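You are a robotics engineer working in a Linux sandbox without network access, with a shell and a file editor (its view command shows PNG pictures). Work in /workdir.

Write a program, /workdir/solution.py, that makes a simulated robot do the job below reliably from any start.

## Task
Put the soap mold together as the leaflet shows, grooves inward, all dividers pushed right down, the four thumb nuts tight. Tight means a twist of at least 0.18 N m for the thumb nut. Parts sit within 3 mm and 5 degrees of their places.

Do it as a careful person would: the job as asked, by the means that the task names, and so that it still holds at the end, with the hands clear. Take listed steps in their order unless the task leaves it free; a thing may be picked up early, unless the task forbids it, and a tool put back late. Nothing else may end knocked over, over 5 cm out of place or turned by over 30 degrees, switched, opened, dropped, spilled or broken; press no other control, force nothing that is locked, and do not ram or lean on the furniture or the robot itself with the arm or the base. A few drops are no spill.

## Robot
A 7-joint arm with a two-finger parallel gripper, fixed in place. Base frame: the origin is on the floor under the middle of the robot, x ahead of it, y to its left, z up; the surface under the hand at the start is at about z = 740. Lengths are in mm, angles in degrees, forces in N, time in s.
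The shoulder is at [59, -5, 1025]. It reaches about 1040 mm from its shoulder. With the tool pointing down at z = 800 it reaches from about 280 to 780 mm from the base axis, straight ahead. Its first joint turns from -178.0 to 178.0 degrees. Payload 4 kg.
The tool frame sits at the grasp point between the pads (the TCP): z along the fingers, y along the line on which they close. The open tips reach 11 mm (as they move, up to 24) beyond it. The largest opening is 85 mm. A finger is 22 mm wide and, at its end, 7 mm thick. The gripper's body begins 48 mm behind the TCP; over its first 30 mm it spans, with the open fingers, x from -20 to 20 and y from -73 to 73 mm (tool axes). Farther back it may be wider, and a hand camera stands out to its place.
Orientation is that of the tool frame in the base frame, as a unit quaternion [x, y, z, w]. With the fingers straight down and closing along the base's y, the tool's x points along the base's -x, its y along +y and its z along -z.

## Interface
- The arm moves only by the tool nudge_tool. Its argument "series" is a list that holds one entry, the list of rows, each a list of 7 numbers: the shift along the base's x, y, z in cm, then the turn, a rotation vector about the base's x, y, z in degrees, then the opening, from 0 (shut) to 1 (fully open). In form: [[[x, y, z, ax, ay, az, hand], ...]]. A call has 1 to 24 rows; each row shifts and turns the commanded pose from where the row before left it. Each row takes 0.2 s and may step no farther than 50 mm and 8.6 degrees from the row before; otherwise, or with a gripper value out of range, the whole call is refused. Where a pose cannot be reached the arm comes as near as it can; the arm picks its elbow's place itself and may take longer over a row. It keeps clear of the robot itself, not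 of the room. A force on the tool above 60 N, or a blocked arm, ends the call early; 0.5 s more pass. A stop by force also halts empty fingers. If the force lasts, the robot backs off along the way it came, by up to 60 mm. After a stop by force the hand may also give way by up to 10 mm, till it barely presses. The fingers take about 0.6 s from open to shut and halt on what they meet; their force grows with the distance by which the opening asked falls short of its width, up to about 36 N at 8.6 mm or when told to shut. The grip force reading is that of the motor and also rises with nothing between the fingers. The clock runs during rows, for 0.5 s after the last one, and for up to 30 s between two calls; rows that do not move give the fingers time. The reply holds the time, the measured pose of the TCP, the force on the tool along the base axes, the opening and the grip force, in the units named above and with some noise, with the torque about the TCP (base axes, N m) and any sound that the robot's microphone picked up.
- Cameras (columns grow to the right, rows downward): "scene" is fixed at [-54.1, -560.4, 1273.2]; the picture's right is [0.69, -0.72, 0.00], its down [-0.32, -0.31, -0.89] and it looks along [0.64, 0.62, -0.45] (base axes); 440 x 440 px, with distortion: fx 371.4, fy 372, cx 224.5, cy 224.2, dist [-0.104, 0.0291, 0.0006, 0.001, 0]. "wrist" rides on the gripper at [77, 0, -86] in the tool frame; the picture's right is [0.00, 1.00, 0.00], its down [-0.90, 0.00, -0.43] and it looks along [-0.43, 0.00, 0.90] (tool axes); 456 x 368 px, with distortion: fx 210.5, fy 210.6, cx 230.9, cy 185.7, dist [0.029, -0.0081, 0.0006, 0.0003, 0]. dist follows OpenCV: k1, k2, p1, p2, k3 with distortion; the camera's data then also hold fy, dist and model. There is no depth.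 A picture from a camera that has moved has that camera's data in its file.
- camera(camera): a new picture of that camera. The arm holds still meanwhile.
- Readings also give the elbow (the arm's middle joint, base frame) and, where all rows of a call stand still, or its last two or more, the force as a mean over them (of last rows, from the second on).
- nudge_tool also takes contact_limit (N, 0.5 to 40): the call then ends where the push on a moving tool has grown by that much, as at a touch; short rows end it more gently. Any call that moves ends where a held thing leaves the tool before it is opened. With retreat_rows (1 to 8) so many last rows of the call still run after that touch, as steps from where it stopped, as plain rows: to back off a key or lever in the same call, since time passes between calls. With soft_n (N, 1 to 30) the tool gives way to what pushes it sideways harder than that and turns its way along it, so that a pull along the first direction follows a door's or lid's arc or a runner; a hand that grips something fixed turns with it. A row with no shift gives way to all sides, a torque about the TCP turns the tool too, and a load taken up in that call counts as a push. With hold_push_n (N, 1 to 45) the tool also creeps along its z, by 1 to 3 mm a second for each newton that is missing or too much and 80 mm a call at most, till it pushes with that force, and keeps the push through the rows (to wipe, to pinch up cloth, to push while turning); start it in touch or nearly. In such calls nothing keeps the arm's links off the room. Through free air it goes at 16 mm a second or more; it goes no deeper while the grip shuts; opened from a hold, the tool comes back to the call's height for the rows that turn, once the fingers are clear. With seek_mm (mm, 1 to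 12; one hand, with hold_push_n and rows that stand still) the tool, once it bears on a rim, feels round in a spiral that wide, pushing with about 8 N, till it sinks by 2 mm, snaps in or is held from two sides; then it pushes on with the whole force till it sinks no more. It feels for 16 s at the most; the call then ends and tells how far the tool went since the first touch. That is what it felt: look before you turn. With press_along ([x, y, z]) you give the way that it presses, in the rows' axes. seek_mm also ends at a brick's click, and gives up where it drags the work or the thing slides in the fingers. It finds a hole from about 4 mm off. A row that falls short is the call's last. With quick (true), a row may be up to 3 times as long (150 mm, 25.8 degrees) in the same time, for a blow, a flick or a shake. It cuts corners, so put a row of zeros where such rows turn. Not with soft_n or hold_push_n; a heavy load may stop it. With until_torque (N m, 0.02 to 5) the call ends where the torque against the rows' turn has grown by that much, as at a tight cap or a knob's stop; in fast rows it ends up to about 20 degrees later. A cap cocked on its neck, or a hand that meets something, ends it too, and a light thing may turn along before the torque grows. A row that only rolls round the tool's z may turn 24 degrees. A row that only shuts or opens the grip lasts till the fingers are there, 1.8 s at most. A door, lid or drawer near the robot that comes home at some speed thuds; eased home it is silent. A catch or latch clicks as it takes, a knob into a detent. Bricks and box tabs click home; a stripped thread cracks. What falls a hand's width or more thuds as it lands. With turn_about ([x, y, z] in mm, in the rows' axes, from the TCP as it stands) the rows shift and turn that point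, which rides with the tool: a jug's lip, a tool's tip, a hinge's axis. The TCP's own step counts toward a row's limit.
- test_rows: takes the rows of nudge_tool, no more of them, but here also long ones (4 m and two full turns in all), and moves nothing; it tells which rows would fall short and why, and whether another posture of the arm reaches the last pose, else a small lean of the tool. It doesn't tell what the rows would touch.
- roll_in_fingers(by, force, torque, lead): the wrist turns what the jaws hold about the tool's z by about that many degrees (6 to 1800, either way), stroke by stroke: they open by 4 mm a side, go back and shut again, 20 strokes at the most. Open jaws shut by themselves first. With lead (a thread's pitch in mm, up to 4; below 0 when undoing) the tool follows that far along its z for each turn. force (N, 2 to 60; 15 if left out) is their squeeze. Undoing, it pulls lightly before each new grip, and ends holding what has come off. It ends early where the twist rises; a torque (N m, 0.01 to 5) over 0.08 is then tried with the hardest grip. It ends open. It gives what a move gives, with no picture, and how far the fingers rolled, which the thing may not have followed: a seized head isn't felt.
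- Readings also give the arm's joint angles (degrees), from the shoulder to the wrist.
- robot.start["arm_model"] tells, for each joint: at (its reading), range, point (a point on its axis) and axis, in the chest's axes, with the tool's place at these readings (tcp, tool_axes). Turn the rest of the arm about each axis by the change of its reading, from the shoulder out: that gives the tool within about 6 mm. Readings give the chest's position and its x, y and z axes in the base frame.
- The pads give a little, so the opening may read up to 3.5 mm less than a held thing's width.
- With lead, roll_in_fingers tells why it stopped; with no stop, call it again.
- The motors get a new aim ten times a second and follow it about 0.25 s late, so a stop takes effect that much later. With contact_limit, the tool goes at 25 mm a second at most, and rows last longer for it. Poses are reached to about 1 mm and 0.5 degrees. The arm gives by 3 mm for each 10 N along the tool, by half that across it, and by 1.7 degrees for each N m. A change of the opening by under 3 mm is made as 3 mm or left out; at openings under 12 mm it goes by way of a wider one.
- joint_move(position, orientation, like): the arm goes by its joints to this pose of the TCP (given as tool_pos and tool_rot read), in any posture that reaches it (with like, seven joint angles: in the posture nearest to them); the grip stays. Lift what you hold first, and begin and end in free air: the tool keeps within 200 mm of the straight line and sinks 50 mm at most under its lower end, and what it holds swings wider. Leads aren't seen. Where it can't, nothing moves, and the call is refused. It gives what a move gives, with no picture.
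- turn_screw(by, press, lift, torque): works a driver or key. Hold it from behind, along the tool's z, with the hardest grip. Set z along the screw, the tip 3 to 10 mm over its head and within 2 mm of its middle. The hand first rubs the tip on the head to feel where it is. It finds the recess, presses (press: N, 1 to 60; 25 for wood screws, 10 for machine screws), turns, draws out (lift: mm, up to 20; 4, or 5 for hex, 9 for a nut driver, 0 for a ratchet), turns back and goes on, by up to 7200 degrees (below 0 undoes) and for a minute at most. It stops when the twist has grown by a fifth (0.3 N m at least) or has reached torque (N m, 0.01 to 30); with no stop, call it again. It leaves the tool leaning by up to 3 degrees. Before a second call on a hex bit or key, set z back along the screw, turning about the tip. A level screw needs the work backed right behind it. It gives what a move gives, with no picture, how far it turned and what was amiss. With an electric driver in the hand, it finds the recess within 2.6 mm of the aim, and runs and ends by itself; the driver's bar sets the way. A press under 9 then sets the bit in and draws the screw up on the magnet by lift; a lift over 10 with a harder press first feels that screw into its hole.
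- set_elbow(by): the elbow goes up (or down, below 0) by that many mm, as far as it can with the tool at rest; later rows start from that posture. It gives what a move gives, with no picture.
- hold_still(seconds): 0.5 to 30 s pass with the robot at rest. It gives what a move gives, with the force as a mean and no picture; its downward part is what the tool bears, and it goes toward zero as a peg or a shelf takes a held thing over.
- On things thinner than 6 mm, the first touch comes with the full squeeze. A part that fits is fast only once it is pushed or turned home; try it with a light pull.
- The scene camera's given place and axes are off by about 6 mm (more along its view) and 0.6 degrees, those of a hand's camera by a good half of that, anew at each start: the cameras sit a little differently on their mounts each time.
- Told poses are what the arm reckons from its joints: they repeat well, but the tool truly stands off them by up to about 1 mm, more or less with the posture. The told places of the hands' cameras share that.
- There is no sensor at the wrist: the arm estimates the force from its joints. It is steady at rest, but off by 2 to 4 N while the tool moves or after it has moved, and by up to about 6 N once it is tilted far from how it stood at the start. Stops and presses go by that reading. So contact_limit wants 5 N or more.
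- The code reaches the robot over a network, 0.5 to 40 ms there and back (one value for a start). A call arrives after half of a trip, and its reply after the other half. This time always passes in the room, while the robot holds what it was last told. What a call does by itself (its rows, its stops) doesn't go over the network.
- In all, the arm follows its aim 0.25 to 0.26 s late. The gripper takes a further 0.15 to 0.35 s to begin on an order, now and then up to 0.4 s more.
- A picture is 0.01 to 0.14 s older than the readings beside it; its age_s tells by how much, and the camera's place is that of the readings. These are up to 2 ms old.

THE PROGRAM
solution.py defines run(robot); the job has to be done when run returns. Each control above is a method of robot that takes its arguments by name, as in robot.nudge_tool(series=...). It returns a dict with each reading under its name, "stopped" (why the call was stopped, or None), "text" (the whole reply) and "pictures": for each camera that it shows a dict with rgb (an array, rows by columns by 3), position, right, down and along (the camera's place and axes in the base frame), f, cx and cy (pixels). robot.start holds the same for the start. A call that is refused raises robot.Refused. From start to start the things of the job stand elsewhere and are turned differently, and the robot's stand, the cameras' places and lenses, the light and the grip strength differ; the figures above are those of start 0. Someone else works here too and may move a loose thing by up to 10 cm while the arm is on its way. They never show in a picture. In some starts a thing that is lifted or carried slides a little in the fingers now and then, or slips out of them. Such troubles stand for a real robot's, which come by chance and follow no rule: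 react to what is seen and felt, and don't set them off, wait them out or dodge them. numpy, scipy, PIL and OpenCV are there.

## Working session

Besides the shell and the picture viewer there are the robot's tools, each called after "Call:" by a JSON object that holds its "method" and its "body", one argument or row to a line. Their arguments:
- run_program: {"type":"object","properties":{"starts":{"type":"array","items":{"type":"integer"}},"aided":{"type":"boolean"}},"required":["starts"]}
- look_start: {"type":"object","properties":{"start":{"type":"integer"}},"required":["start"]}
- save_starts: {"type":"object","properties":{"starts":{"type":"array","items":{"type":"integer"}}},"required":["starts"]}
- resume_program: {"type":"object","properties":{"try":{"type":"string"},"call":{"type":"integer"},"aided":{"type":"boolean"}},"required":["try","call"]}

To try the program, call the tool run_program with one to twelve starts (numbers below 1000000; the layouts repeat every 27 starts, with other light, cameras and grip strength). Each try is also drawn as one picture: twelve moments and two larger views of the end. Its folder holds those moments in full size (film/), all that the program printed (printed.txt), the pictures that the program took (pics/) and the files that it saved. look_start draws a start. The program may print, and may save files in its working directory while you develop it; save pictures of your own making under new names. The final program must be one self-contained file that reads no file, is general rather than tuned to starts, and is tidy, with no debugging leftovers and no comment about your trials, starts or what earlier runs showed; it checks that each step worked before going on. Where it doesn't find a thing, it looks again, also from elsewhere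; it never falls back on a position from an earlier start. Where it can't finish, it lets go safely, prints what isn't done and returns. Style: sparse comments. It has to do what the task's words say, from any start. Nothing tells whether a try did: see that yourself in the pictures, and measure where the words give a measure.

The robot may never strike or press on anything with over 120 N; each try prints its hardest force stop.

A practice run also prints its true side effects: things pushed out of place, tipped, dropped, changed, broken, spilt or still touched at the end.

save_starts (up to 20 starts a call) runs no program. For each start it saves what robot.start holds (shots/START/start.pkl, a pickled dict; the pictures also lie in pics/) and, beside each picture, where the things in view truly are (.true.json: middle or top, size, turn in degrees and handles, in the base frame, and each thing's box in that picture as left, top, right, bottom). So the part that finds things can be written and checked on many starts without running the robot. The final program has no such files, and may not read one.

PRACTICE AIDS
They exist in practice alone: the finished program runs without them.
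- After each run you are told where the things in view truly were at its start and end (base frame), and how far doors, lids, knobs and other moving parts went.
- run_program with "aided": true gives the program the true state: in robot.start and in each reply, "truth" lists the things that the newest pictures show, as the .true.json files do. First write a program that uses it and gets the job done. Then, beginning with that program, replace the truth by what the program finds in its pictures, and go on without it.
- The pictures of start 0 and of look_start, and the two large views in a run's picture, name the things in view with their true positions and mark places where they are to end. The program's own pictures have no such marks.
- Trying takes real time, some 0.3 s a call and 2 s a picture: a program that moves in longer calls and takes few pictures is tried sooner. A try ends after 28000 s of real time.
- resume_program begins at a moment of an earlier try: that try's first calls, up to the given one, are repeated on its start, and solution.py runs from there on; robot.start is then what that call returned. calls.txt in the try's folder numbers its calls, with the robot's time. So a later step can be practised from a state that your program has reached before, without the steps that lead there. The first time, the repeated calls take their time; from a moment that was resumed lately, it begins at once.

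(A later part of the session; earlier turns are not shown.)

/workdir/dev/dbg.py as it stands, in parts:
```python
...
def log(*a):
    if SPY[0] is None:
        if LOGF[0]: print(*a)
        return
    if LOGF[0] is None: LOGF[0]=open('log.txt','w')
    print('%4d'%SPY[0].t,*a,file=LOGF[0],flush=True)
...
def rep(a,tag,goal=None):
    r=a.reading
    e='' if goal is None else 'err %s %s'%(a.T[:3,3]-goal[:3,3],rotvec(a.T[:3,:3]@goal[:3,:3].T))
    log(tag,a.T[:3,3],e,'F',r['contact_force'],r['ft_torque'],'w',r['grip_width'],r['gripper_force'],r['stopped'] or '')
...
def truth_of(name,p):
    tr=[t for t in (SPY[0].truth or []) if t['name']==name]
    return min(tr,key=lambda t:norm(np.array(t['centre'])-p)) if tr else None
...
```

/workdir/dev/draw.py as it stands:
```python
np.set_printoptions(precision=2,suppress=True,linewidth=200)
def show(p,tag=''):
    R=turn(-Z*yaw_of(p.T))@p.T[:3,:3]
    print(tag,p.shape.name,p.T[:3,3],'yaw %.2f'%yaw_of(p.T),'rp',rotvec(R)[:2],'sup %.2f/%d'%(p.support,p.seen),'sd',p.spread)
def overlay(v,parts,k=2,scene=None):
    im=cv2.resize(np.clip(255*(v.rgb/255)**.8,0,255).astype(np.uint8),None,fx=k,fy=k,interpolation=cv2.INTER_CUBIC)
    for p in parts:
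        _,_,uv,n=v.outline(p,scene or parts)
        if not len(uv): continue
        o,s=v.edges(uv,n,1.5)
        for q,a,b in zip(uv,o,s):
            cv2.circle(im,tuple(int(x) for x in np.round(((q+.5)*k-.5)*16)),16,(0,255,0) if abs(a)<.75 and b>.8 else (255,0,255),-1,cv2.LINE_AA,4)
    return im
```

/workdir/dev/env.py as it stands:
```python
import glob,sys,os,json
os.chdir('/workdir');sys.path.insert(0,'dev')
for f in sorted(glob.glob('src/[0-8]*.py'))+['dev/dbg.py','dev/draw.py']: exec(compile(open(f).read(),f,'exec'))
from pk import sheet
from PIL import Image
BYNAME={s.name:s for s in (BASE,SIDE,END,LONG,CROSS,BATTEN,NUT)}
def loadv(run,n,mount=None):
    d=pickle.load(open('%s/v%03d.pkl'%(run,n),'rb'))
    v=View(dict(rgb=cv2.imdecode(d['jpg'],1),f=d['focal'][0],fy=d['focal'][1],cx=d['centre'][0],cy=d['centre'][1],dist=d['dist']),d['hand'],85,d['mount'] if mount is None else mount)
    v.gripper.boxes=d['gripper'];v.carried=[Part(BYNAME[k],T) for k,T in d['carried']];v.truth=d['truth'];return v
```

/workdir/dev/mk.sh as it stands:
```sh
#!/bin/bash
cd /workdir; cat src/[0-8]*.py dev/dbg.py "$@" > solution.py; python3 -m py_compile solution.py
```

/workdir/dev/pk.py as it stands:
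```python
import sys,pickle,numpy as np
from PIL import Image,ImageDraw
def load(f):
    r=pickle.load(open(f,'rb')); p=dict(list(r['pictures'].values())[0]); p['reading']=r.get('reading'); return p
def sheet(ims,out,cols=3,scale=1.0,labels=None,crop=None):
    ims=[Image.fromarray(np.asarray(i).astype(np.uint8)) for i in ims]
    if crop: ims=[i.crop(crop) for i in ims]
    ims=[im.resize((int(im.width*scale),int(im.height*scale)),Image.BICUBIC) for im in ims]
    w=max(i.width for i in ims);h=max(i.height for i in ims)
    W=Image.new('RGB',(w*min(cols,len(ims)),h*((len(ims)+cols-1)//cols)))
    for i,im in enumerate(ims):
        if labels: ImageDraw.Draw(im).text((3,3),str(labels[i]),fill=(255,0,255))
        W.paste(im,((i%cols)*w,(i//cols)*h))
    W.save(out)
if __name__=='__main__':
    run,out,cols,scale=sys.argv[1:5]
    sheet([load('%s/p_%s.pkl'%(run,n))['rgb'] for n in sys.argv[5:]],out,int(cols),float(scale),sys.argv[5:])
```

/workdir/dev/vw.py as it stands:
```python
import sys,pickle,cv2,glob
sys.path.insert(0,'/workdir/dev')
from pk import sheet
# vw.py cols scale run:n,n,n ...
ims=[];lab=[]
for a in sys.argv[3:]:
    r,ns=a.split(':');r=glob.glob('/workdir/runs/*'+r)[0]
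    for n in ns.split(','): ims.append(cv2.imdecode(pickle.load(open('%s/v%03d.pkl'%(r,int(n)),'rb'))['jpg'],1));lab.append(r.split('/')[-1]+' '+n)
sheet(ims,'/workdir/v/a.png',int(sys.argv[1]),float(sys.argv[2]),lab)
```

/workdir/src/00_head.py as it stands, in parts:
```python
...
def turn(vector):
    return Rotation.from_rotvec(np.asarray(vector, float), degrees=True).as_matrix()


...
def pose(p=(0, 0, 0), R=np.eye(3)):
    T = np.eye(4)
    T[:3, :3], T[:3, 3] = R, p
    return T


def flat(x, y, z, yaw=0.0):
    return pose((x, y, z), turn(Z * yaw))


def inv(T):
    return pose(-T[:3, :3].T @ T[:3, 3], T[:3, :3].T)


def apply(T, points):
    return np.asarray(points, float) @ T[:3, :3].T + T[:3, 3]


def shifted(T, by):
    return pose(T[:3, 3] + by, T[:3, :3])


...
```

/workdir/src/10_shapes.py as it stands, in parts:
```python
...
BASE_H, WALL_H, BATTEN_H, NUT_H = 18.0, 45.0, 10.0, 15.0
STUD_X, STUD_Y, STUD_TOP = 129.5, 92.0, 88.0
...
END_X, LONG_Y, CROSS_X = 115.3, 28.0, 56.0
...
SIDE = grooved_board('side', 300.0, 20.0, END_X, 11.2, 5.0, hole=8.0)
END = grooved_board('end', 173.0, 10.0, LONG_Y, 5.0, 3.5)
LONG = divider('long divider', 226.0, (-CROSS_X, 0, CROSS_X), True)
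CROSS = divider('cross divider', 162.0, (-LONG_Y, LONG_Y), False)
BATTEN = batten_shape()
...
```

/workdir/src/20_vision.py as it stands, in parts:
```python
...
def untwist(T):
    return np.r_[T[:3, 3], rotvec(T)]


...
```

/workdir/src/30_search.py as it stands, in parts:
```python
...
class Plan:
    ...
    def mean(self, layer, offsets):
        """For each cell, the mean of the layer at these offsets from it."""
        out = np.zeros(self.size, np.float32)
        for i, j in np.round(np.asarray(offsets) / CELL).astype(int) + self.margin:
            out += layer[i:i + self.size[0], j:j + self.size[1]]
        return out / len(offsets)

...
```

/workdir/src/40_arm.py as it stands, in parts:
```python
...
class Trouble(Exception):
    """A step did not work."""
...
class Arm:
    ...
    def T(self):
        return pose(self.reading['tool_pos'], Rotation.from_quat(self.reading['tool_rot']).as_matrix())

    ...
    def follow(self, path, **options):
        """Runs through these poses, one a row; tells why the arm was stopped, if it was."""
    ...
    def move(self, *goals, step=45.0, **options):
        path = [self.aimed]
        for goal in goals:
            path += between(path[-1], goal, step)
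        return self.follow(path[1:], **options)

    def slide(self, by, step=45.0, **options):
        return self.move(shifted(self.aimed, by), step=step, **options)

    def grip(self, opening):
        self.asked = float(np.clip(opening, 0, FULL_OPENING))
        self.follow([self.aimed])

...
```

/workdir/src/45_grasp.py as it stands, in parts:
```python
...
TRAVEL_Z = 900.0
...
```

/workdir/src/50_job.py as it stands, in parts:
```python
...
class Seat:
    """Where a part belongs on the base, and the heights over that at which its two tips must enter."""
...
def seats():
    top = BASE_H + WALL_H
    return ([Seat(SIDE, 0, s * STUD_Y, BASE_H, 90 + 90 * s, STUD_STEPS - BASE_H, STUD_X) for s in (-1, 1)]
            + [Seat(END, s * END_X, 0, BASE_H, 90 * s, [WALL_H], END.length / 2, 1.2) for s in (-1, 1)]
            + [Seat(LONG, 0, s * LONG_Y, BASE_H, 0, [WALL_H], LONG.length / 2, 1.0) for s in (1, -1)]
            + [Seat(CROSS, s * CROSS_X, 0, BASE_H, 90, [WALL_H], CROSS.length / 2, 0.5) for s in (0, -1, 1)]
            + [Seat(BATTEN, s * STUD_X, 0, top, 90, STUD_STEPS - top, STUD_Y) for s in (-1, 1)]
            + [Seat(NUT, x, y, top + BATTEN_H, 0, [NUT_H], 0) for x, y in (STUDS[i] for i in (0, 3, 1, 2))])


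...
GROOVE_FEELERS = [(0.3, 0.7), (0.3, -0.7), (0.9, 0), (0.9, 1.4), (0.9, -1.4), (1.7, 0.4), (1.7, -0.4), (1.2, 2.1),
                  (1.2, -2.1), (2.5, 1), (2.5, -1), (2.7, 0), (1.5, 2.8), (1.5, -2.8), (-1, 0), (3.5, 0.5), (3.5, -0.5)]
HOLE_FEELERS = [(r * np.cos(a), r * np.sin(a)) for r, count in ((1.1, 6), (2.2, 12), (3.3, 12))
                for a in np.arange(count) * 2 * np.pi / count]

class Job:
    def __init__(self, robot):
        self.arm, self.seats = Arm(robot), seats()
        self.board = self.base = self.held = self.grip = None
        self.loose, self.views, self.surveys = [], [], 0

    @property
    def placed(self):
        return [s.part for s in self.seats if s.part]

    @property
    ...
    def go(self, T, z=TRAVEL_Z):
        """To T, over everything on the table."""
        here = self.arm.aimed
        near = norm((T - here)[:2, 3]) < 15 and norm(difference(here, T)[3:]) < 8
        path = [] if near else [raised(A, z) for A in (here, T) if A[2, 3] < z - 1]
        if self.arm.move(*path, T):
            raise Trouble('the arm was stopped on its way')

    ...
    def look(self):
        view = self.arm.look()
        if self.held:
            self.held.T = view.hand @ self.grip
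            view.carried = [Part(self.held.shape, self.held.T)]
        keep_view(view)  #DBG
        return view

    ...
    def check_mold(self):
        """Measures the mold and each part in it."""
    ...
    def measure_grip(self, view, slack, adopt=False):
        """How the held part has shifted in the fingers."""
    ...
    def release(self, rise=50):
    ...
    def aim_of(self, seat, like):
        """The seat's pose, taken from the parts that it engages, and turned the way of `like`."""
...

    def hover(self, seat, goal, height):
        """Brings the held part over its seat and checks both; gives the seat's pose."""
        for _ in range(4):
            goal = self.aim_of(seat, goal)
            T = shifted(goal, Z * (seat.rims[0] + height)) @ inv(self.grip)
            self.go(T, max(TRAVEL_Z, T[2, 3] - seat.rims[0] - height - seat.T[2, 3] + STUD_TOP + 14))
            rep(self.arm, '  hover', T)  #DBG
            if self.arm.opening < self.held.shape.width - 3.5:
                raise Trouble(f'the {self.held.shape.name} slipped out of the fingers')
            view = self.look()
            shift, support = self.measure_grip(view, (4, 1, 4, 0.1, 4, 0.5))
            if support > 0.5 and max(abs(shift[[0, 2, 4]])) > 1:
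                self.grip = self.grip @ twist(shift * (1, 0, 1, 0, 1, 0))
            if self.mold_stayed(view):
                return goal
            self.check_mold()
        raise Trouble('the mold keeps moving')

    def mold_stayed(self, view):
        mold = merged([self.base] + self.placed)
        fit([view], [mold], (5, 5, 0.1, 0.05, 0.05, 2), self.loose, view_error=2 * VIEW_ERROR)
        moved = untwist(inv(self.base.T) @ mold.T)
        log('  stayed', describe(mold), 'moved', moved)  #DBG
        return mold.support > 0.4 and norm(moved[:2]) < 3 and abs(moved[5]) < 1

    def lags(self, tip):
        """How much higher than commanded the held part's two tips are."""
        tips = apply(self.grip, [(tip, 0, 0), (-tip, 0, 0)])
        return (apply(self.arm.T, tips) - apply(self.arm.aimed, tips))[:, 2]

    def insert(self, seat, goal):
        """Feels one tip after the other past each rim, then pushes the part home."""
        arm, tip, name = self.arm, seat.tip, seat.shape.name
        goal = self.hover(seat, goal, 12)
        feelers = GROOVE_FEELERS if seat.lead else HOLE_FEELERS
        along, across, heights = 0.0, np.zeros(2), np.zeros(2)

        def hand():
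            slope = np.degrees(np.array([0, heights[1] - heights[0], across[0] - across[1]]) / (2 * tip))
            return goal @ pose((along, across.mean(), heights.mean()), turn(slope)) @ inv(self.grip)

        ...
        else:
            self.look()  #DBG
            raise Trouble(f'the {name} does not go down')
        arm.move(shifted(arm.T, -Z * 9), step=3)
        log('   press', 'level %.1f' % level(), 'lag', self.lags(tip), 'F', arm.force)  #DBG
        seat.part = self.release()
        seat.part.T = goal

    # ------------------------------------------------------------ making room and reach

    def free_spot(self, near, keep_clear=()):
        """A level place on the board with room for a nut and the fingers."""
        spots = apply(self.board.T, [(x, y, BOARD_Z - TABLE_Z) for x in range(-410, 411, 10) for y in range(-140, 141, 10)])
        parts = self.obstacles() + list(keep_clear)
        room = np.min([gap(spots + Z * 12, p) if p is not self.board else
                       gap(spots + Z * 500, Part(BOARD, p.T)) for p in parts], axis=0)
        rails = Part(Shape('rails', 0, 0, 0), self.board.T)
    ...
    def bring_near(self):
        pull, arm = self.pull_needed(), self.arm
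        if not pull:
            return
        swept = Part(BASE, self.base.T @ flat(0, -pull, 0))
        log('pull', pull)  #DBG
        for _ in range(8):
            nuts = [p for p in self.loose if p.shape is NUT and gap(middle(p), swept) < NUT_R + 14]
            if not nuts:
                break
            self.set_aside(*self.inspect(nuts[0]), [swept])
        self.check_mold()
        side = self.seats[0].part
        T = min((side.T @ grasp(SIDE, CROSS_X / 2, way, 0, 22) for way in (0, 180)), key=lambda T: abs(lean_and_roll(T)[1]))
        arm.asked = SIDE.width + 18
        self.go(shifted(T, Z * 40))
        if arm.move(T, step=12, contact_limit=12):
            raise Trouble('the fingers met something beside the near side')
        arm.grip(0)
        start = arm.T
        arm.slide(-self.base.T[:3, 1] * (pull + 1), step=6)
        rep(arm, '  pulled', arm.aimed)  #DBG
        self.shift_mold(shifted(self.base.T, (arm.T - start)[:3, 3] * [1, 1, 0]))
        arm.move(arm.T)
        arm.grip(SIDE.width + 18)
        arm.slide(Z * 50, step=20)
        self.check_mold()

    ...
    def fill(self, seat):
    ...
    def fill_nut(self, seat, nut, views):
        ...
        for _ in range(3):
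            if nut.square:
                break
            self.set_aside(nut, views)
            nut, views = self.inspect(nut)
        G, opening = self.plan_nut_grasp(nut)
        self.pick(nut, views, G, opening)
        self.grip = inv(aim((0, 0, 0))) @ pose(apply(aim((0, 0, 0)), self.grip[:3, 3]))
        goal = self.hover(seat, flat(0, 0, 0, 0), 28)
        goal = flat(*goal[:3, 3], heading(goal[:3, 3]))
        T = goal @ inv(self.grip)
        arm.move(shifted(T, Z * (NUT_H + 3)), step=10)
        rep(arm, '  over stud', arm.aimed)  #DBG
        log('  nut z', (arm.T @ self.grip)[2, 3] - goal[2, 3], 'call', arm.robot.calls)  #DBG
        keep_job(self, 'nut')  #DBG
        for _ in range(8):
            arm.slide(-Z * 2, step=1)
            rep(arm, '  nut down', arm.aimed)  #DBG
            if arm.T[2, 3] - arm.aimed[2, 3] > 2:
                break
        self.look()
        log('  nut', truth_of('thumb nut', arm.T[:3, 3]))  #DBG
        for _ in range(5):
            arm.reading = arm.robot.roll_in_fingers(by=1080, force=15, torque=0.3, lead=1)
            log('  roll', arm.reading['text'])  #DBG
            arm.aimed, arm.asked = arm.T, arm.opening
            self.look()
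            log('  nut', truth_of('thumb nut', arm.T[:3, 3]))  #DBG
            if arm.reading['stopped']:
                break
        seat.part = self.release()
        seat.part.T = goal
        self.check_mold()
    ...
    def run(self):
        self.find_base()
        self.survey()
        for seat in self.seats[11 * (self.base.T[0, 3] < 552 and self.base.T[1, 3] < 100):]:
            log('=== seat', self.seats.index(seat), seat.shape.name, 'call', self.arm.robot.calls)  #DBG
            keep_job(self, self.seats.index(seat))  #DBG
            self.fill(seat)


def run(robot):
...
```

```bash
cd /workdir; sed -n '/=== seat 4/,$p' runs/012_start4/log.txt | grep -v "cand\|view " | cut -c1-170; echo; for s in 4 6 19; do echo $s; grep -c feel runs/012_start$s/log.txt; grep "=== seat\|feel\|sink\|press" runs/012_start$s/log.txt | cut -c1-100 | sed '/=== seat 4/,$d'; done
```

```text
 220 === seat 4 long divider call 162
 225   near long divider [514.6  -4.1 749.3] yaw -0.27 rp [0.2 0.1] sup 0.78/368 | true d [-0.4 -0.2  0.8] yaw 0 tilt 0
 225   level long divider [514.9  -4.2 748.8] yaw -0.27 rp [0. 0.] sup 0.84/367 | true d [-0.1 -0.3  0.3] yaw 0 tilt 0 True
 225   plan [ 0.    0.   36.16  0.    0.    0.  ] 20.0
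 227   above long divider [515.3  -3.9 748.9] yaw -0.51 rp [ 0.2 -0. ] sup 0.95/151 | true d [0.3 0.  0.4] yaw 0 tilt 0
 227   found long divider [515.2  -4.1 748.6] yaw -0.35 rp [ 0.1 -0. ] sup 0.89/510 | true d [ 0.2 -0.1  0.1] yaw 0 tilt 0
 231   at grasp [515.4  -4.1 784.9] err [0.21 0.07 0.14] [0.14 0.12 0.01] F [0.0, -1.7, 0.8] [0.1, -0.1, 0.09] w 20.3 0.0 
 232   gripped [515.5  -4.1 785. ] err [0.31 0.07 0.24] [0.14 0.12 0.01] F [-0.1, -1.8, 1.2] [0.16, -0.11, 0.1] w 4.0 21.4 
 232   grip adopt [ 0.46 -0.33  0.02  0.06  0.02 -0.32] sup 1.00/84
 237   hover [578.3 180.4 860.9] err [-0.11 -0.12  0.45] [ 0.02 -0.18 -0.21] F [-1.0, -1.5, 1.0] [0.06, -0.17, -0.04] w 4.0 21.8 
 237   grip loose [ 1.74 -0.08 -2.4   0.03 -2.37  0.01] sup 0.99/82
 237   stayed mold [550.7 180.8 749.1] yaw -85.97 rp [ 0. -0.] sup 0.69/310 | true d [-0.3  0.8  0.1] yaw 95 tilt 0 moved [-0.71  0.23  0.03  0.02 -0.02 -0.08]
 239    tip 0 h 46.3 lag [-0.17  0.17] F [-0.6 -0.1 -0.9]
 240    tip 0 h 43.6 lag [-0.02  0.22] F [ 0.3 -0.4 -0.6]
 240    tip 0 h 40.9 lag [ 0.64 -0.25] F [ 0.  -1.5 -1. ]
 241    tip 1 h 46.3 lag [ 0.3 -0.1] F [ 2.  -1.7  0.1]
 242    tip 1 h 43.6 lag [0.33 0.67] F [ 1.7 -1.7  1. ]
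 243    tip 1 h 40.9 lag [-0.36  0.76] F [ 0.7 -1.4  0.8]
 246    sink (0, 0) level 19.2 lag [0. 0.] F [-0.6 -1.8  2. ] True
 249    sink (0, 0.6) level 19.0 lag [0. 0.] F [ 0.9 -2.3  1.2] True
 251    sink (0, -0.6) level 19.0 lag [0. 0.] F [-0.6 -1.   0.7] True
 253    sink (0.7, 0) level 18.8 lag [0. 0.] F [-0.7 -0.9 -0.2] True
 255    sink (-0.7, 0) level 19.0 lag [0. 0.] F [ 0.1 -0.2  0.5] True
 258    sink (0, 1.2) level 18.9 lag [0. 0.] F [ 0.4 -0.4  0.6] True
 260    sink (0, -1.2) level 19.0 lag [0. 0.] F [-0.3  1.   1.3] True
 263    sink (0.7, 0.9) level 19.1 lag [0. 0.] F [-2.   0.2  0.9] True
 265    sink (-0.7, -0.9) level 19.2 lag [0. 0.] F [ 0.3 -0.8  2.2] True
 267    sink (0.7, -0.9) level 19.0 lag [0. 0.] F [-1.5 -1.3  0.8] True
 270    sink (-0.7, 0.9) level 19.2 lag [0. 0.] F [-0.7 -1.3 -0.6] True
 272    sink (0, 1.8) level 19.3 lag [0. 0.] F [-0.8 -0.3 -0.4] True
 274    sink (0, -1.8) level 19.2 lag [0. 0.] F [-1.4 -1.1  0.6] True
 277    sink (1.4, 0.3) level 18.6 lag [0. 0.] F [-1.3 -1.1  0.9] True
 279    sink (-1.4, -0.3) level 19.0 lag [0. 0.] F [ 0.3 -1.6  0.3] True
 281    sink (0, 2.4) level 19.0 lag [0. 0.] F [ 0.  -1.5  1.4] True
 284    sink (0, -2.4) level 19.2 lag [0. 0.] F [-0.8 -1.6  0.9] True
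 284 TROUBLE the long divider does not go down

4
4
  39 === seat 0 side call 24
  71     feel 0 [1.1 0. ] h 69.9 lag [ 1.43 -0.03] F [-0.1 -1.9 -1.9]
  73     feel 0 [0.55 0.95] h 69.9 lag [1.51 0.08] F [-0.9  0.5 -1.2]
  74     feel 0 [-0.55  0.95] h 69.9 lag [0.8  0.48] F [-1.3  0.9 -1.6]
  86    sink (0, 0) level -1.4 lag [2.19 3.  ] F [-3.8 -0.5  5.4] False
  88    press level -1.4 lag [9.38 8.63] F [-6.5 -2.8 17.5]
  97 === seat 1 side call 64
 122     feel 1 [1.1 0. ] h 69.9 lag [0.57 0.66] F [-1.7 -0.8 -2.9]
 134    sink (0, 0) level -0.8 lag [3.41 3.11] F [-1.  -0.2  2. ] False
 135    press level -0.9 lag [8.9 8.9] F [-4.3 -1.9 11.3]
 145 === seat 2 end call 102
 173    sink (0, 0) level -0.1 lag [4.06 3.74] F [-0.7 -0.1  4.5] False
 174    press level -0.1 lag [8.83 9.17] F [-3.7 -2.2 13.5]
 181 === seat 3 end call 132
 212    sink (0, 0) level 0.0 lag [4.34 3.67] F [-1.5 -0.6  3.5] False
 213    press level 0.0 lag [8.99 9.01] F [-4.9 -1.5 14.4]
6
5
  39 === seat 0 side call 24
  90    sink (0, 0) level -0.6 lag [0. 0.] F [-0.1  0.7  1. ] True
  91    press level -0.7 lag [8.9 8.9] F [-4.4 -1.7 14.7]
 101 === seat 1 side call 67
 153     feel 0 [1.1 0. ] h 48.4 lag [ 0.27 -1.57] F [ 2.9  3.7 -2.6]
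 159    sink (0, 0) level 39.5 lag [0. 0.] F [ 1.8 -0.2 -0.7] True
 162    sink (0, 0.6) level 39.4 lag [0. 0.] F [ 3.3  1.9 -1. ] True
 164    sink (0, -0.6) level 39.5 lag [0. 0.] F [ 0.4  0.7 -1.3] True
 166    sink (0.7, 0) level 39.6 lag [0. 0.] F [ 0.6  0.2 -1.7] True
 169    sink (-0.7, 0) level 39.5 lag [0. 0.] F [-0.7  0.3 -0.8] True
 171    sink (0, 1.2) level 39.5 lag [0. 0.] F [ 2.4  1.9 -0.9] True
 174    sink (0, -1.2) level 39.6 lag [0. 0.] F [0.  1.  0.1] True
 176    sink (0.7, 0.9) level 39.6 lag [0. 0.] F [ 1.6  0.4 -0.3] True
 179    sink (-0.7, -0.9) level 39.5 lag [0. 0.] F [-0.2  0.7  0. ] True
 181    sink (0.7, -0.9) level 39.3 lag [0. 0.] F [-1.3  1.   0.1] True
 183    sink (-0.7, 0.9) level 39.2 lag [0. 0.] F [2.3 2.  0.1] True
 188    sink (0, 1.8) level -0.8 lag [2.84 3.56] F [ 3.  -0.9  1.4] False
 190    press level -1.0 lag [9.31 8.2 ] F [-0.9 -1.4 11.1]
 200 === seat 2 end call 142
 226    sink (0, 0) level 0.6 lag [4.11 5.14] F [-0.6  0.8  5.7] False
 228    press level 0.4 lag [8.31 9.34] F [-3.4 -0.1 13.8]
 235 === seat 3 end call 172
 260     feel 1 [0.3 0.7] h 41.9 lag [0.37 0.05] F [ 2.4  0.3 -0.9]
 265    sink (0, 0) level 0.9 lag [0. 0.] F [0.5 0.9 2.6] True
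 267    press level 0.6 lag [9.27 8.19] F [-4.9 -0.7 16.6]
19
19
  37 === seat 0 side call 24
  79    sink (0, 0) level 1.1 lag [0. 0.] F [-0.6  0.5  1.8] True
  81    press level 1.1 lag [9. 9.] F [-4.7 -1.2 17.8]
  91 === seat 1 side call 61
 125     feel 0 [1.1 0. ] h 65.1 lag [ 0.94 -1.67] F [-0.4  0.4  0.4]
 132     feel 0 [1.1 0. ] h 45.3 lag [ 2.87 -0.65] F [-3.6  2.2  0.7]
 134     feel 0 [0.55 0.95] h 45.3 lag [2.34 0.29] F [-0.6  3.2  0.5]
 135     feel 0 [-0.55  0.95] h 45.3 lag [2.21 0.51] F [-0.9  0.6 -0.1]
 137     feel 0 [-1.1  0. ] h 45.3 lag [2.01 0.32] F [-1.6 -0.4  1.2]
 138     feel 0 [-0.55 -0.95] h 45.3 lag [ 2.44 -0.71] F [-4.9  0.8  2.3]
 140     feel 0 [ 0.55 -0.95] h 45.3 lag [ 2.17 -0.25] F [-2.7  1.2  0.3]
 142     feel 0 [2.2 0. ] h 45.3 lag [ 2.83 -0.32] F [-0.9  3.3 -0.5]
 143     feel 0 [1.91 1.1 ] h 45.3 lag [ 2.07 -0.35] F [-0.7  2.8  0.7]
 145     feel 0 [1.1  1.91] h 45.3 lag [ 0.8  -1.99] F [-0.6  3.1 -1.1]
 152    sink (0, 0) level -1.0 lag [4.11 1.88] F [-0.3  3.2  4.8] False
 153    press level -1.0 lag [9.01 8.99] F [-4.4  1.5 13.7]
 162 === seat 2 end call 114
 182     feel 1 [0.3 0.7] h 44.9 lag [-0.72  0.51] F [-0.7  1.3  0.4]
 187     feel 0 [0.3 0.7] h 42.2 lag [1.35 2.24] F [1.5 2.3 3.2]
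 188     feel 0 [ 0.3 -0.7] h 42.2 lag [1.1  1.29] F [-0.6  1.   3. ]
 191     feel 0 [0.9 0. ] h 38.8 lag [1.96 2.24] F [-1.3  2.2  3.3]
 192     feel 0 [0.9 1.4] h 38.8 lag [-0.85  0.45] F [-0.9  1.  -0.9]
 197    sink (0, 0) level -0.2 lag [1.97 5.64] F [0.1 0.5 5.8] False
 198    press level -0.4 lag [7.78 9.84] F [-6.1 -0.8 13.2]
 206 === seat 3 end call 149
 229     feel 0 [0.3 0.7] h 39.1 lag [ 0.96 -0.6 ] F [1.  1.6 0.8]
 236    sink (0, 0) level 0.2 lag [4.37 4.03] F [-0.1  1.2  7.5] False
 237    press level 0.2 lag [9.18 8.82] F [-3.7  1.2 15.7]
```

```bash
cd /workdir; for s in 4 6 19 9 11; do echo $s; grep "view " runs/012_start$s/log.txt | tail -4 | tr '\n' ' '; echo; done; cat > dev/t7.py <<'E'
exec(open('dev/env.py').read())
for s in (4,6,19):
  r='runs/012_start%d'%s
  N=len(glob.glob(r+'/v*.pkl'))
  for n in (N-2,N-1,N):
    v=loadv(r,n)
    print(s,n,v.hand[:3,3],[(t['centre'],t['foot_top_z'],t['tilt'],t['yaw']) for t in v.truth if t['name'] in('long divider',)],[p.T[:3,3] for p in v.carried])
ims=[]
for s,k in ((4,1),(4,0),(6,0),(19,0)):
  r='runs/012_start%d'%s
  N=len(glob.glob(r+'/v*.pkl'));v=loadv(r,N-k);ims.append(overlay(v,[]))
sheet(ims,'v/a.png',2,1)
E
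python3 dev/t7.py
```

```text
4
 227       view 43 call 168  232       view 44 call 172  237       view 45 call 175  284       view 46 call 217 
6
 319       view 57 call 239  324       view 58 call 243  329       view 59 call 246  381       view 60 call 291 
19
 252       view 46 call 186  257       view 47 call 190  263       view 48 call 193  315       view 49 call 238 
9
  72       view 18 call 44   96       view 19 call 46  101       view 20 call 51  103       view 21 call 53 
11
 105       view 19 call 69  107       view 20 call 71  109       view 21 call 73  111       view 22 call 75 
4 44 [515.5  -4.1 785. ] [([515.0, -4.0, 772.0], [749.0, 794.0], 1, 0.0), ([515.0, -42.0, 771.0], [749.0, 794.0], 0, 0.0)] [array([515.19,  -3.95, 748.6 ])]
4 45 [578.3 180.4 860.9] [([579.0, 180.0, 848.0], [825.0, 870.0], 0, 94.0), ([515.0, -42.0, 771.0], [749.0, 794.0], 0, 0.0)] [array([578.77, 180.6 , 824.52])]
4 46 [580.5 179.9 825.1] [([581.0, 180.0, 812.0], [767.0, 857.0], 12, 94.0), ([515.0, -42.0, 771.0], [749.0, 794.0], 0, 0.0)] [array([580.98, 180.13, 786.28])]
6 58 [623.9 -45.  784.2] [([621.0, 191.0, 789.0], [767.0, 812.0], 0, 91.0), ([624.0, -45.0, 772.0], [749.0, 794.0], 0, 0.0)] [array([624.46, -45.  , 748.42])]
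6 59 [563.1 190.8 860.1] [([621.0, 191.0, 789.0], [767.0, 812.0], 0, 91.0), ([564.0, 191.0, 848.0], [825.0, 870.0], 0, 91.0)] [array([563.8 , 191.44, 824.34])]
6 60 [565.9 190.5 824.2] [([621.0, 193.0, 789.0], [767.0, 812.0], 0, 90.0), ([566.0, 192.0, 812.0], [767.0, 857.0], 12, 91.0)] [array([566.39, 191.34, 788.44])]
19 47 [ 565.9 -104.   784.5] [([565.0, -104.0, 771.0], [749.0, 794.0], 0, 0.0), ([565.0, -142.0, 771.0], [749.0, 794.0], 0, 0.0)] [array([ 565.98, -103.86,  748.49])]
19 48 [630.3  95.5 859.6] [([630.0, 94.0, 846.0], [823.0, 869.0], 0, 89.0), ([565.0, -142.0, 771.0], [749.0, 794.0], 0, 0.0)] [array([630.22,  95.65, 823.61])]
19 49 [631.8  95.  824.7] [([632.0, 94.0, 812.0], [767.0, 857.0], 12, 89.0), ([565.0, -142.0, 771.0], [749.0, 794.0], 0, 0.0)] [array([631.76,  94.63, 792.72])]
```

View /workdir/v/a.png

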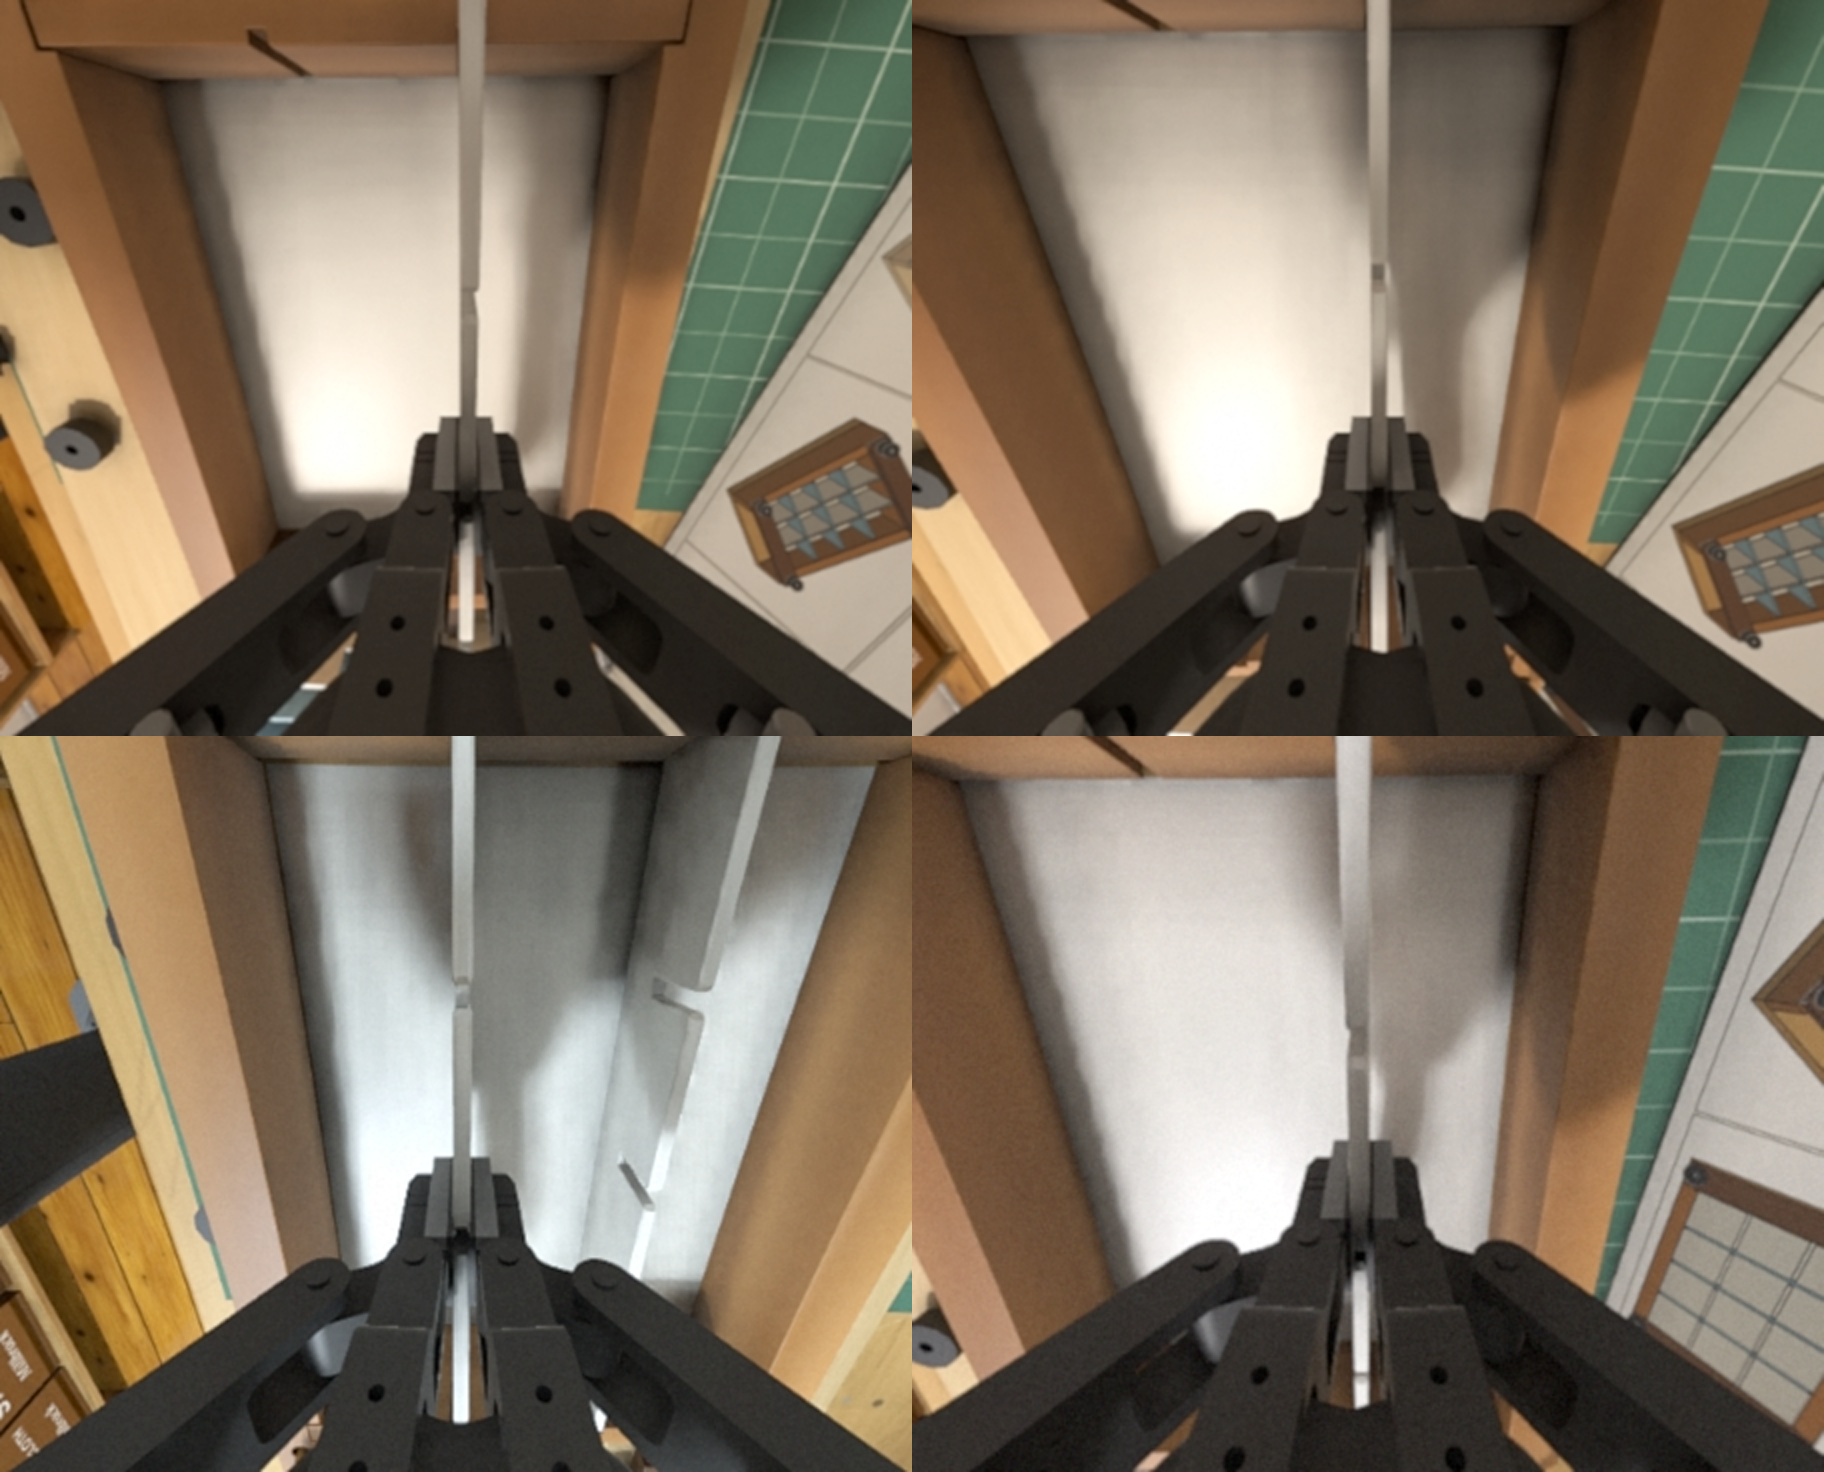

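```bash
cd /workdir; sed -n '/=== seat 1/,$p' runs/012_start11/log.txt | cut -c1-190; python3 dev/vw.py 3 1.3 012_start9:16,17,18 012_start11:20,21,22
```

```text
 105 === seat 1 side call 69
 105 pull 82
 107       view 20 call 71
 109       view 21 call 73
 109   near nut [551.5 136.1 748.5] yaw -0.12 rp [ 5.8 -2.5] sup 0.86/98 | true d [ 1.2  0.3 -0. ] yaw -89 tilt 0
 109   level nut [550.9 134.9 748.9] yaw -0.12 rp [-0.  0.] sup 0.74/102 | true d [ 0.9 -0.1  0.4] yaw -89 tilt 0 True
 111       view 22 call 75
 111   above nut [551.2 133.3 748.9] yaw -0.12 rp [-0.  0.] sup 0.06/65 | true d [-16.8 -61.7   0.4] yaw -89 tilt 0
 111 TROUBLE the nut is not where it was
```

View /workdir/v/a.png

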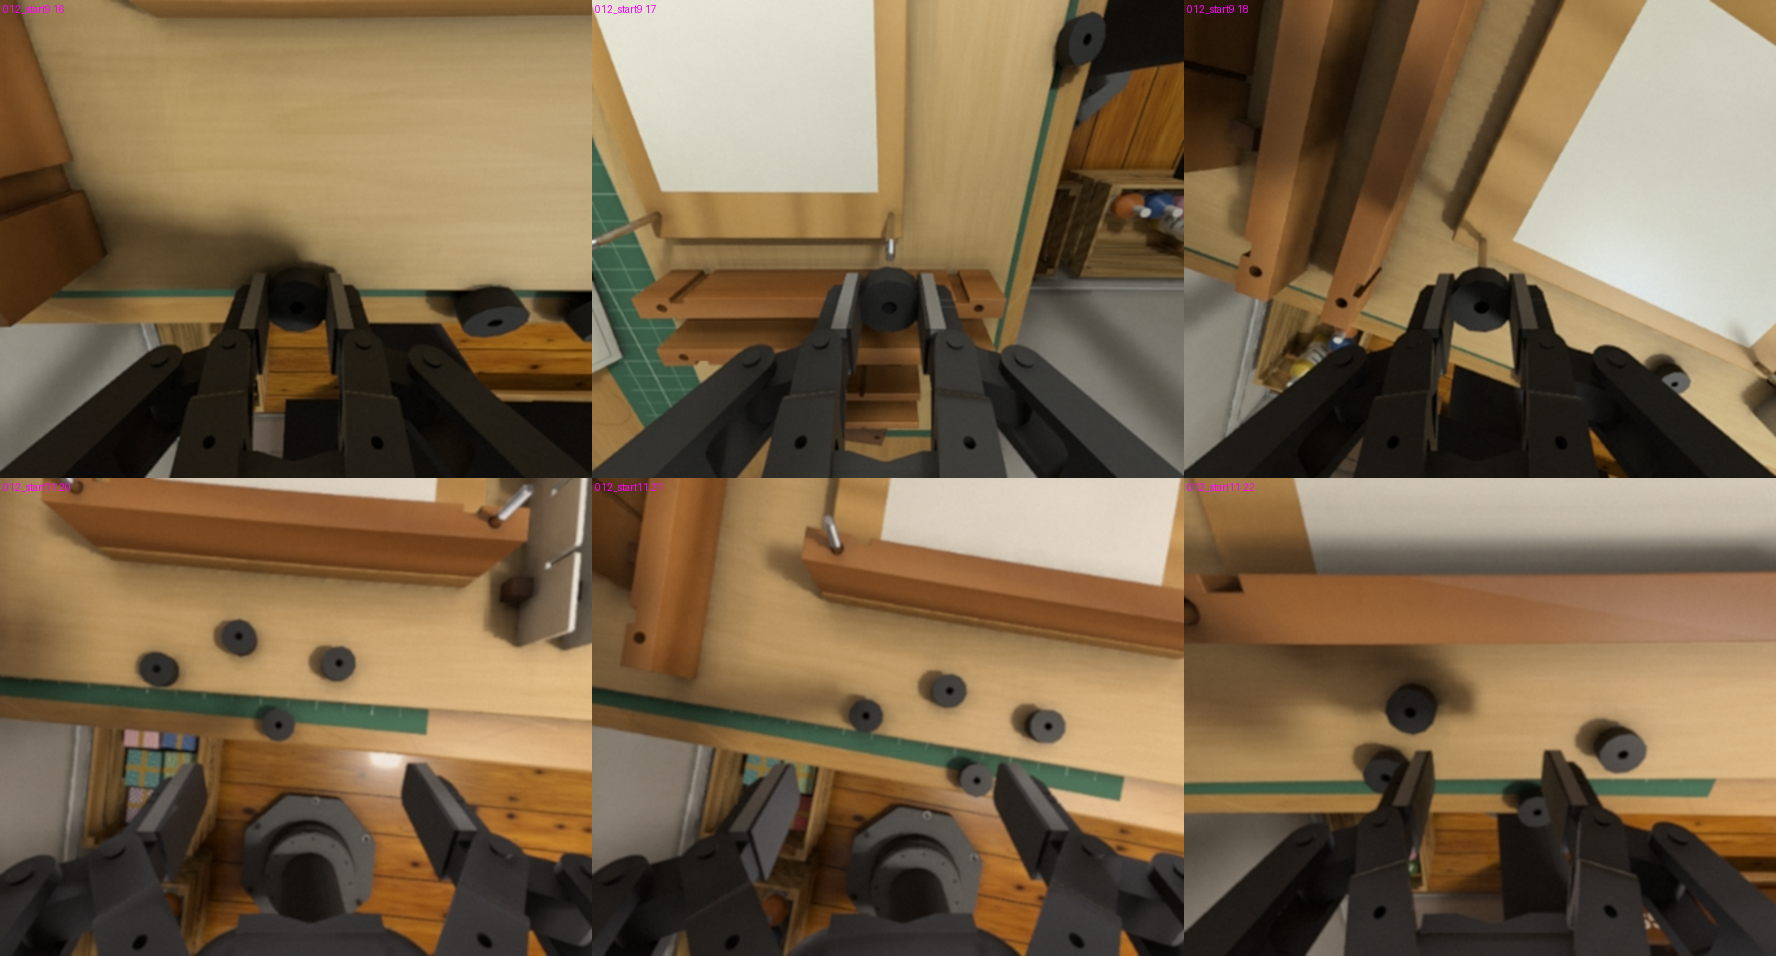

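```bash
cd /workdir; python3 - <<'E'
s=open('src/50_job.py').read()
a=s.index("    def hover(self");b=s.index("    def mold_stayed")
s=s[:a]+'''    def hover(self, seat, like):
        """Brings the held part over its seat and checks that the mold is there; gives the seat's pose."""
        for _ in range(4):
            goal = self.aim_of(seat, like)
            T = shifted(goal, Z * (seat.rims[0] + 14)) @ inv(self.grip)
            self.go(T, max(TRAVEL_Z, T[2, 3] - seat.rims[0] - seat.T[2, 3] + STUD_TOP))
            rep(self.arm, '  hover', T)  #DBG
            self.check_held()
            view = self.look()
            self.measure_grip(view, (1, 1, 4, 0.1, 0.5, 0.5))  #DBG
            log('   true', truth_of(TRUE_NAME[seat.shape], self.held.T[:3, 3]), 'mine', self.held.T[:3, 3])  #DBG
            if self.mold_stayed(view):
                return goal
            self.check_mold()
        raise Trouble('the mold keeps moving')

    def check_held(self):
        if self.arm.opening < max(1.5, self.held.shape.width - 5):
            raise Trouble(f'the {self.held.shape.name} slipped out of the fingers')

'''+s[b:]
a=s.index("    def insert(self");b=s.index("    # ------------------------------------------------------------ making room")
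s=s[:a]+'''    def settle(self, seat, goal):
        """Presses the held part level on the mold beside its seat, which tells how it sits in the fingers."""
        arm, rim = self.arm, seat.rims[0]
        rest = shifted(goal, seat_axes(self.base.T, seat) @ (*REST_OFFSETS[seat.shape], rim))
        arm.move(shifted(rest, Z * 14) @ inv(self.grip))
        if not arm.move(shifted(rest, -Z * 12) @ inv(self.grip), step=4, contact_limit=10):
            raise Trouble(f'the {seat.shape.name} meets nothing at its seat')
        arm.slide(-Z * 6, step=3)
        x = untwist(inv(arm.T @ self.grip) @ rest)
        log('   settle', x, 'F', arm.force)  #DBG
        pivot = apply(inv(self.grip), (0, 0, 0))
        self.grip = self.grip @ pose(pivot + Z * x[2]) @ pose(R=turn(Y * x[4])) @ pose(-pivot)
        self.grip = self.grip @ flat(0, 0, rest[2, 3] - (arm.T @ self.grip)[2, 3])
        arm.move(shifted(rest, Z * 4) @ inv(self.grip))

    def feel_in(self, seat, goal):
        """Feels one tip after the other past each rim and pushes the part home; tells whether it went."""
        arm, tip = self.arm, seat.tip
        feelers = GROOVE_FEELERS if seat.lead else HOLE_FEELERS
        along, across, heights = 0.0, np.zeros(2), np.full(2, seat.rims[0] + 4.0)

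        def hand():
            slope = np.degrees(np.array([0, heights[1] - heights[0], across[0] - across[1]]) / (2 * tip))
            return goal @ pose((along, across.mean(), heights.mean()), turn(slope)) @ inv(self.grip)

        def level():
            return (arm.T @ self.grip)[2, 3] - goal[2, 3]

        arm.move(hand())
        first = 0 if (goal @ inv(self.grip))[:3, 0] @ goal[:3, 0] > 0 else 1
        for rim in seat.rims:
            heights[:] = rim + 2.5
            if arm.move(hand(), step=5, contact_limit=10):
                return False
            for i in (first, 1 - first):
                away = 2 * i - 1
                centre = (seat.lead * away if seat.lead else along, across[i])
                for back, aside in [(0, 0)] + feelers:
                    heights[i] = rim + 2
                    path = [hand()]
                    along, across[i] = centre[0] + back * away, centre[1] + aside
                    for heights[i] in rim + np.array([2, 2, -0.7, -3.3]):
                        path.append(hand())
                    arm.follow(path)
                    log('    feel', rim, i, np.array([back, aside]), 'lag', self.lags(tip), 'F', arm.force)  #DBG
                    if self.lags(tip)[i] < 0.9:
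                        break
                else:
                    return False
            along = 0.0 if seat.lead else along
            blocked = 0
            for heights[:] in np.arange(rim - 6, max(rim - 13, 1), -3):
                arm.follow([hand()])
                log('    step %.1f' % heights[0], 'lag', self.lags(tip), 'F', arm.force)  #DBG
                blocked += abs(np.diff(self.lags(tip))[0]) > 1.6
            if blocked > 1:
                return False
        centre = (along, across.copy())
        for back, aside in WIGGLES:
            heights[:] = level() + 2 * bool(back or aside)
            along, across = centre[0] + back, centre[1] + aside
            arm.follow([hand()] * 2)
            heights[:] = -4
            stop = arm.move(hand(), step=3, contact_limit=11)
            log('    sink', (back, aside), 'level %.1f' % level(), 'lag', self.lags(tip), 'F', arm.force, bool(stop))  #DBG
            if level() < 2.5:
                arm.move(shifted(arm.T, -Z * 10), step=3)
                log('    press', 'level %.1f' % level(), 'lag', self.lags(tip), 'F', arm.force)  #DBG
                return True
        return False

    def insert(self, seat, like):
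        for _ in range(4):
            goal = self.hover(seat, like)
            self.settle(seat, goal)
            if self.feel_in(seat, goal):
                seat.part = self.release()
                seat.part.T = goal
                return
            self.look()  #DBG
            log('   FAILED', truth_of(TRUE_NAME[seat.shape], self.held.T[:3, 3]), 'mine', self.held.T[:3, 3])  #DBG
            self.check_held()
            self.arm.slide(Z * (goal[2, 3] + seat.rims[0] + 25 - (self.arm.aimed @ self.grip)[2, 3]), step=8)
            self.check_mold()
        raise Trouble(f'the {seat.shape.name} does not go in')

'''+s[b:]
s=s.replace('''

class Job:''','''WIGGLES = [(0, 0)] + [(s * b, s * a) for b, a in ((0, 0.6), (0.7, 0), (0, 1.2), (0.7, 0.9), (0.7, -0.9), (0, 1.8), (1.4, 0.3))
                      for s in (1, -1)]
REST_OFFSETS = {SIDE: (9, 0), END: (0, 13), LONG: (0, STUD_Y - LONG_Y), CROSS: (6, 12), BATTEN: (0, 11)}


def seat_axes(base, seat):
    return (base @ seat.T)[:3, :3]


class Job:''',1)
s=s.replace("Seat(LONG, 0, s * LONG_Y, BASE_H, 0, ","Seat(LONG, 0, s * LONG_Y, BASE_H, 90 - 90 * s, ")
s=s.replace("goal = self.hover(seat, flat(0, 0, 0, 0), 28)","goal = self.hover(seat, flat(0, 0, 0, 0))")
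s=s.replace('''        for _ in range(8):
            arm.slide(-Z * 2, step=1)''','''        for _ in range(12):
            arm.slide(-Z * 2, step=1)''')
s=s.replace("by=1080, force=15","by=720, force=15")
s=s.replace("log('  roll', arm.reading['text'])","log('  roll', [l for l in arm.reading['text'].split('\\n') if l[:4] not in ('ches', 'elbo', 'join')])")
s=s.replace('''            self.fill(seat)

''','''            for attempt in range(4):
                try:
                    self.fill(seat)
                    break
                except Trouble as trouble:
                    log('RETRY', trouble)  #DBG
                    if attempt == 3 or self.held or seat.part:
                        raise
                    self.arm.grip(max(self.arm.asked, self.arm.opening + 10))

''')
open('src/50_job.py','w').write(s)
E
echo "TRUE_NAME={v:k for k,v in SH.items()}" >> dev/dbg.py; dev/mk.sh; grep -n "np.diff\|for heights" src/50_job.py
```

```text
394:                    for heights[i] in rim + np.array([2, 2, -0.7, -3.3]):
404:            for heights[:] in np.arange(rim - 6, max(rim - 13, 1), -3):
407:                blocked += abs(np.diff(self.lags(tip))[0]) > 1.6
```

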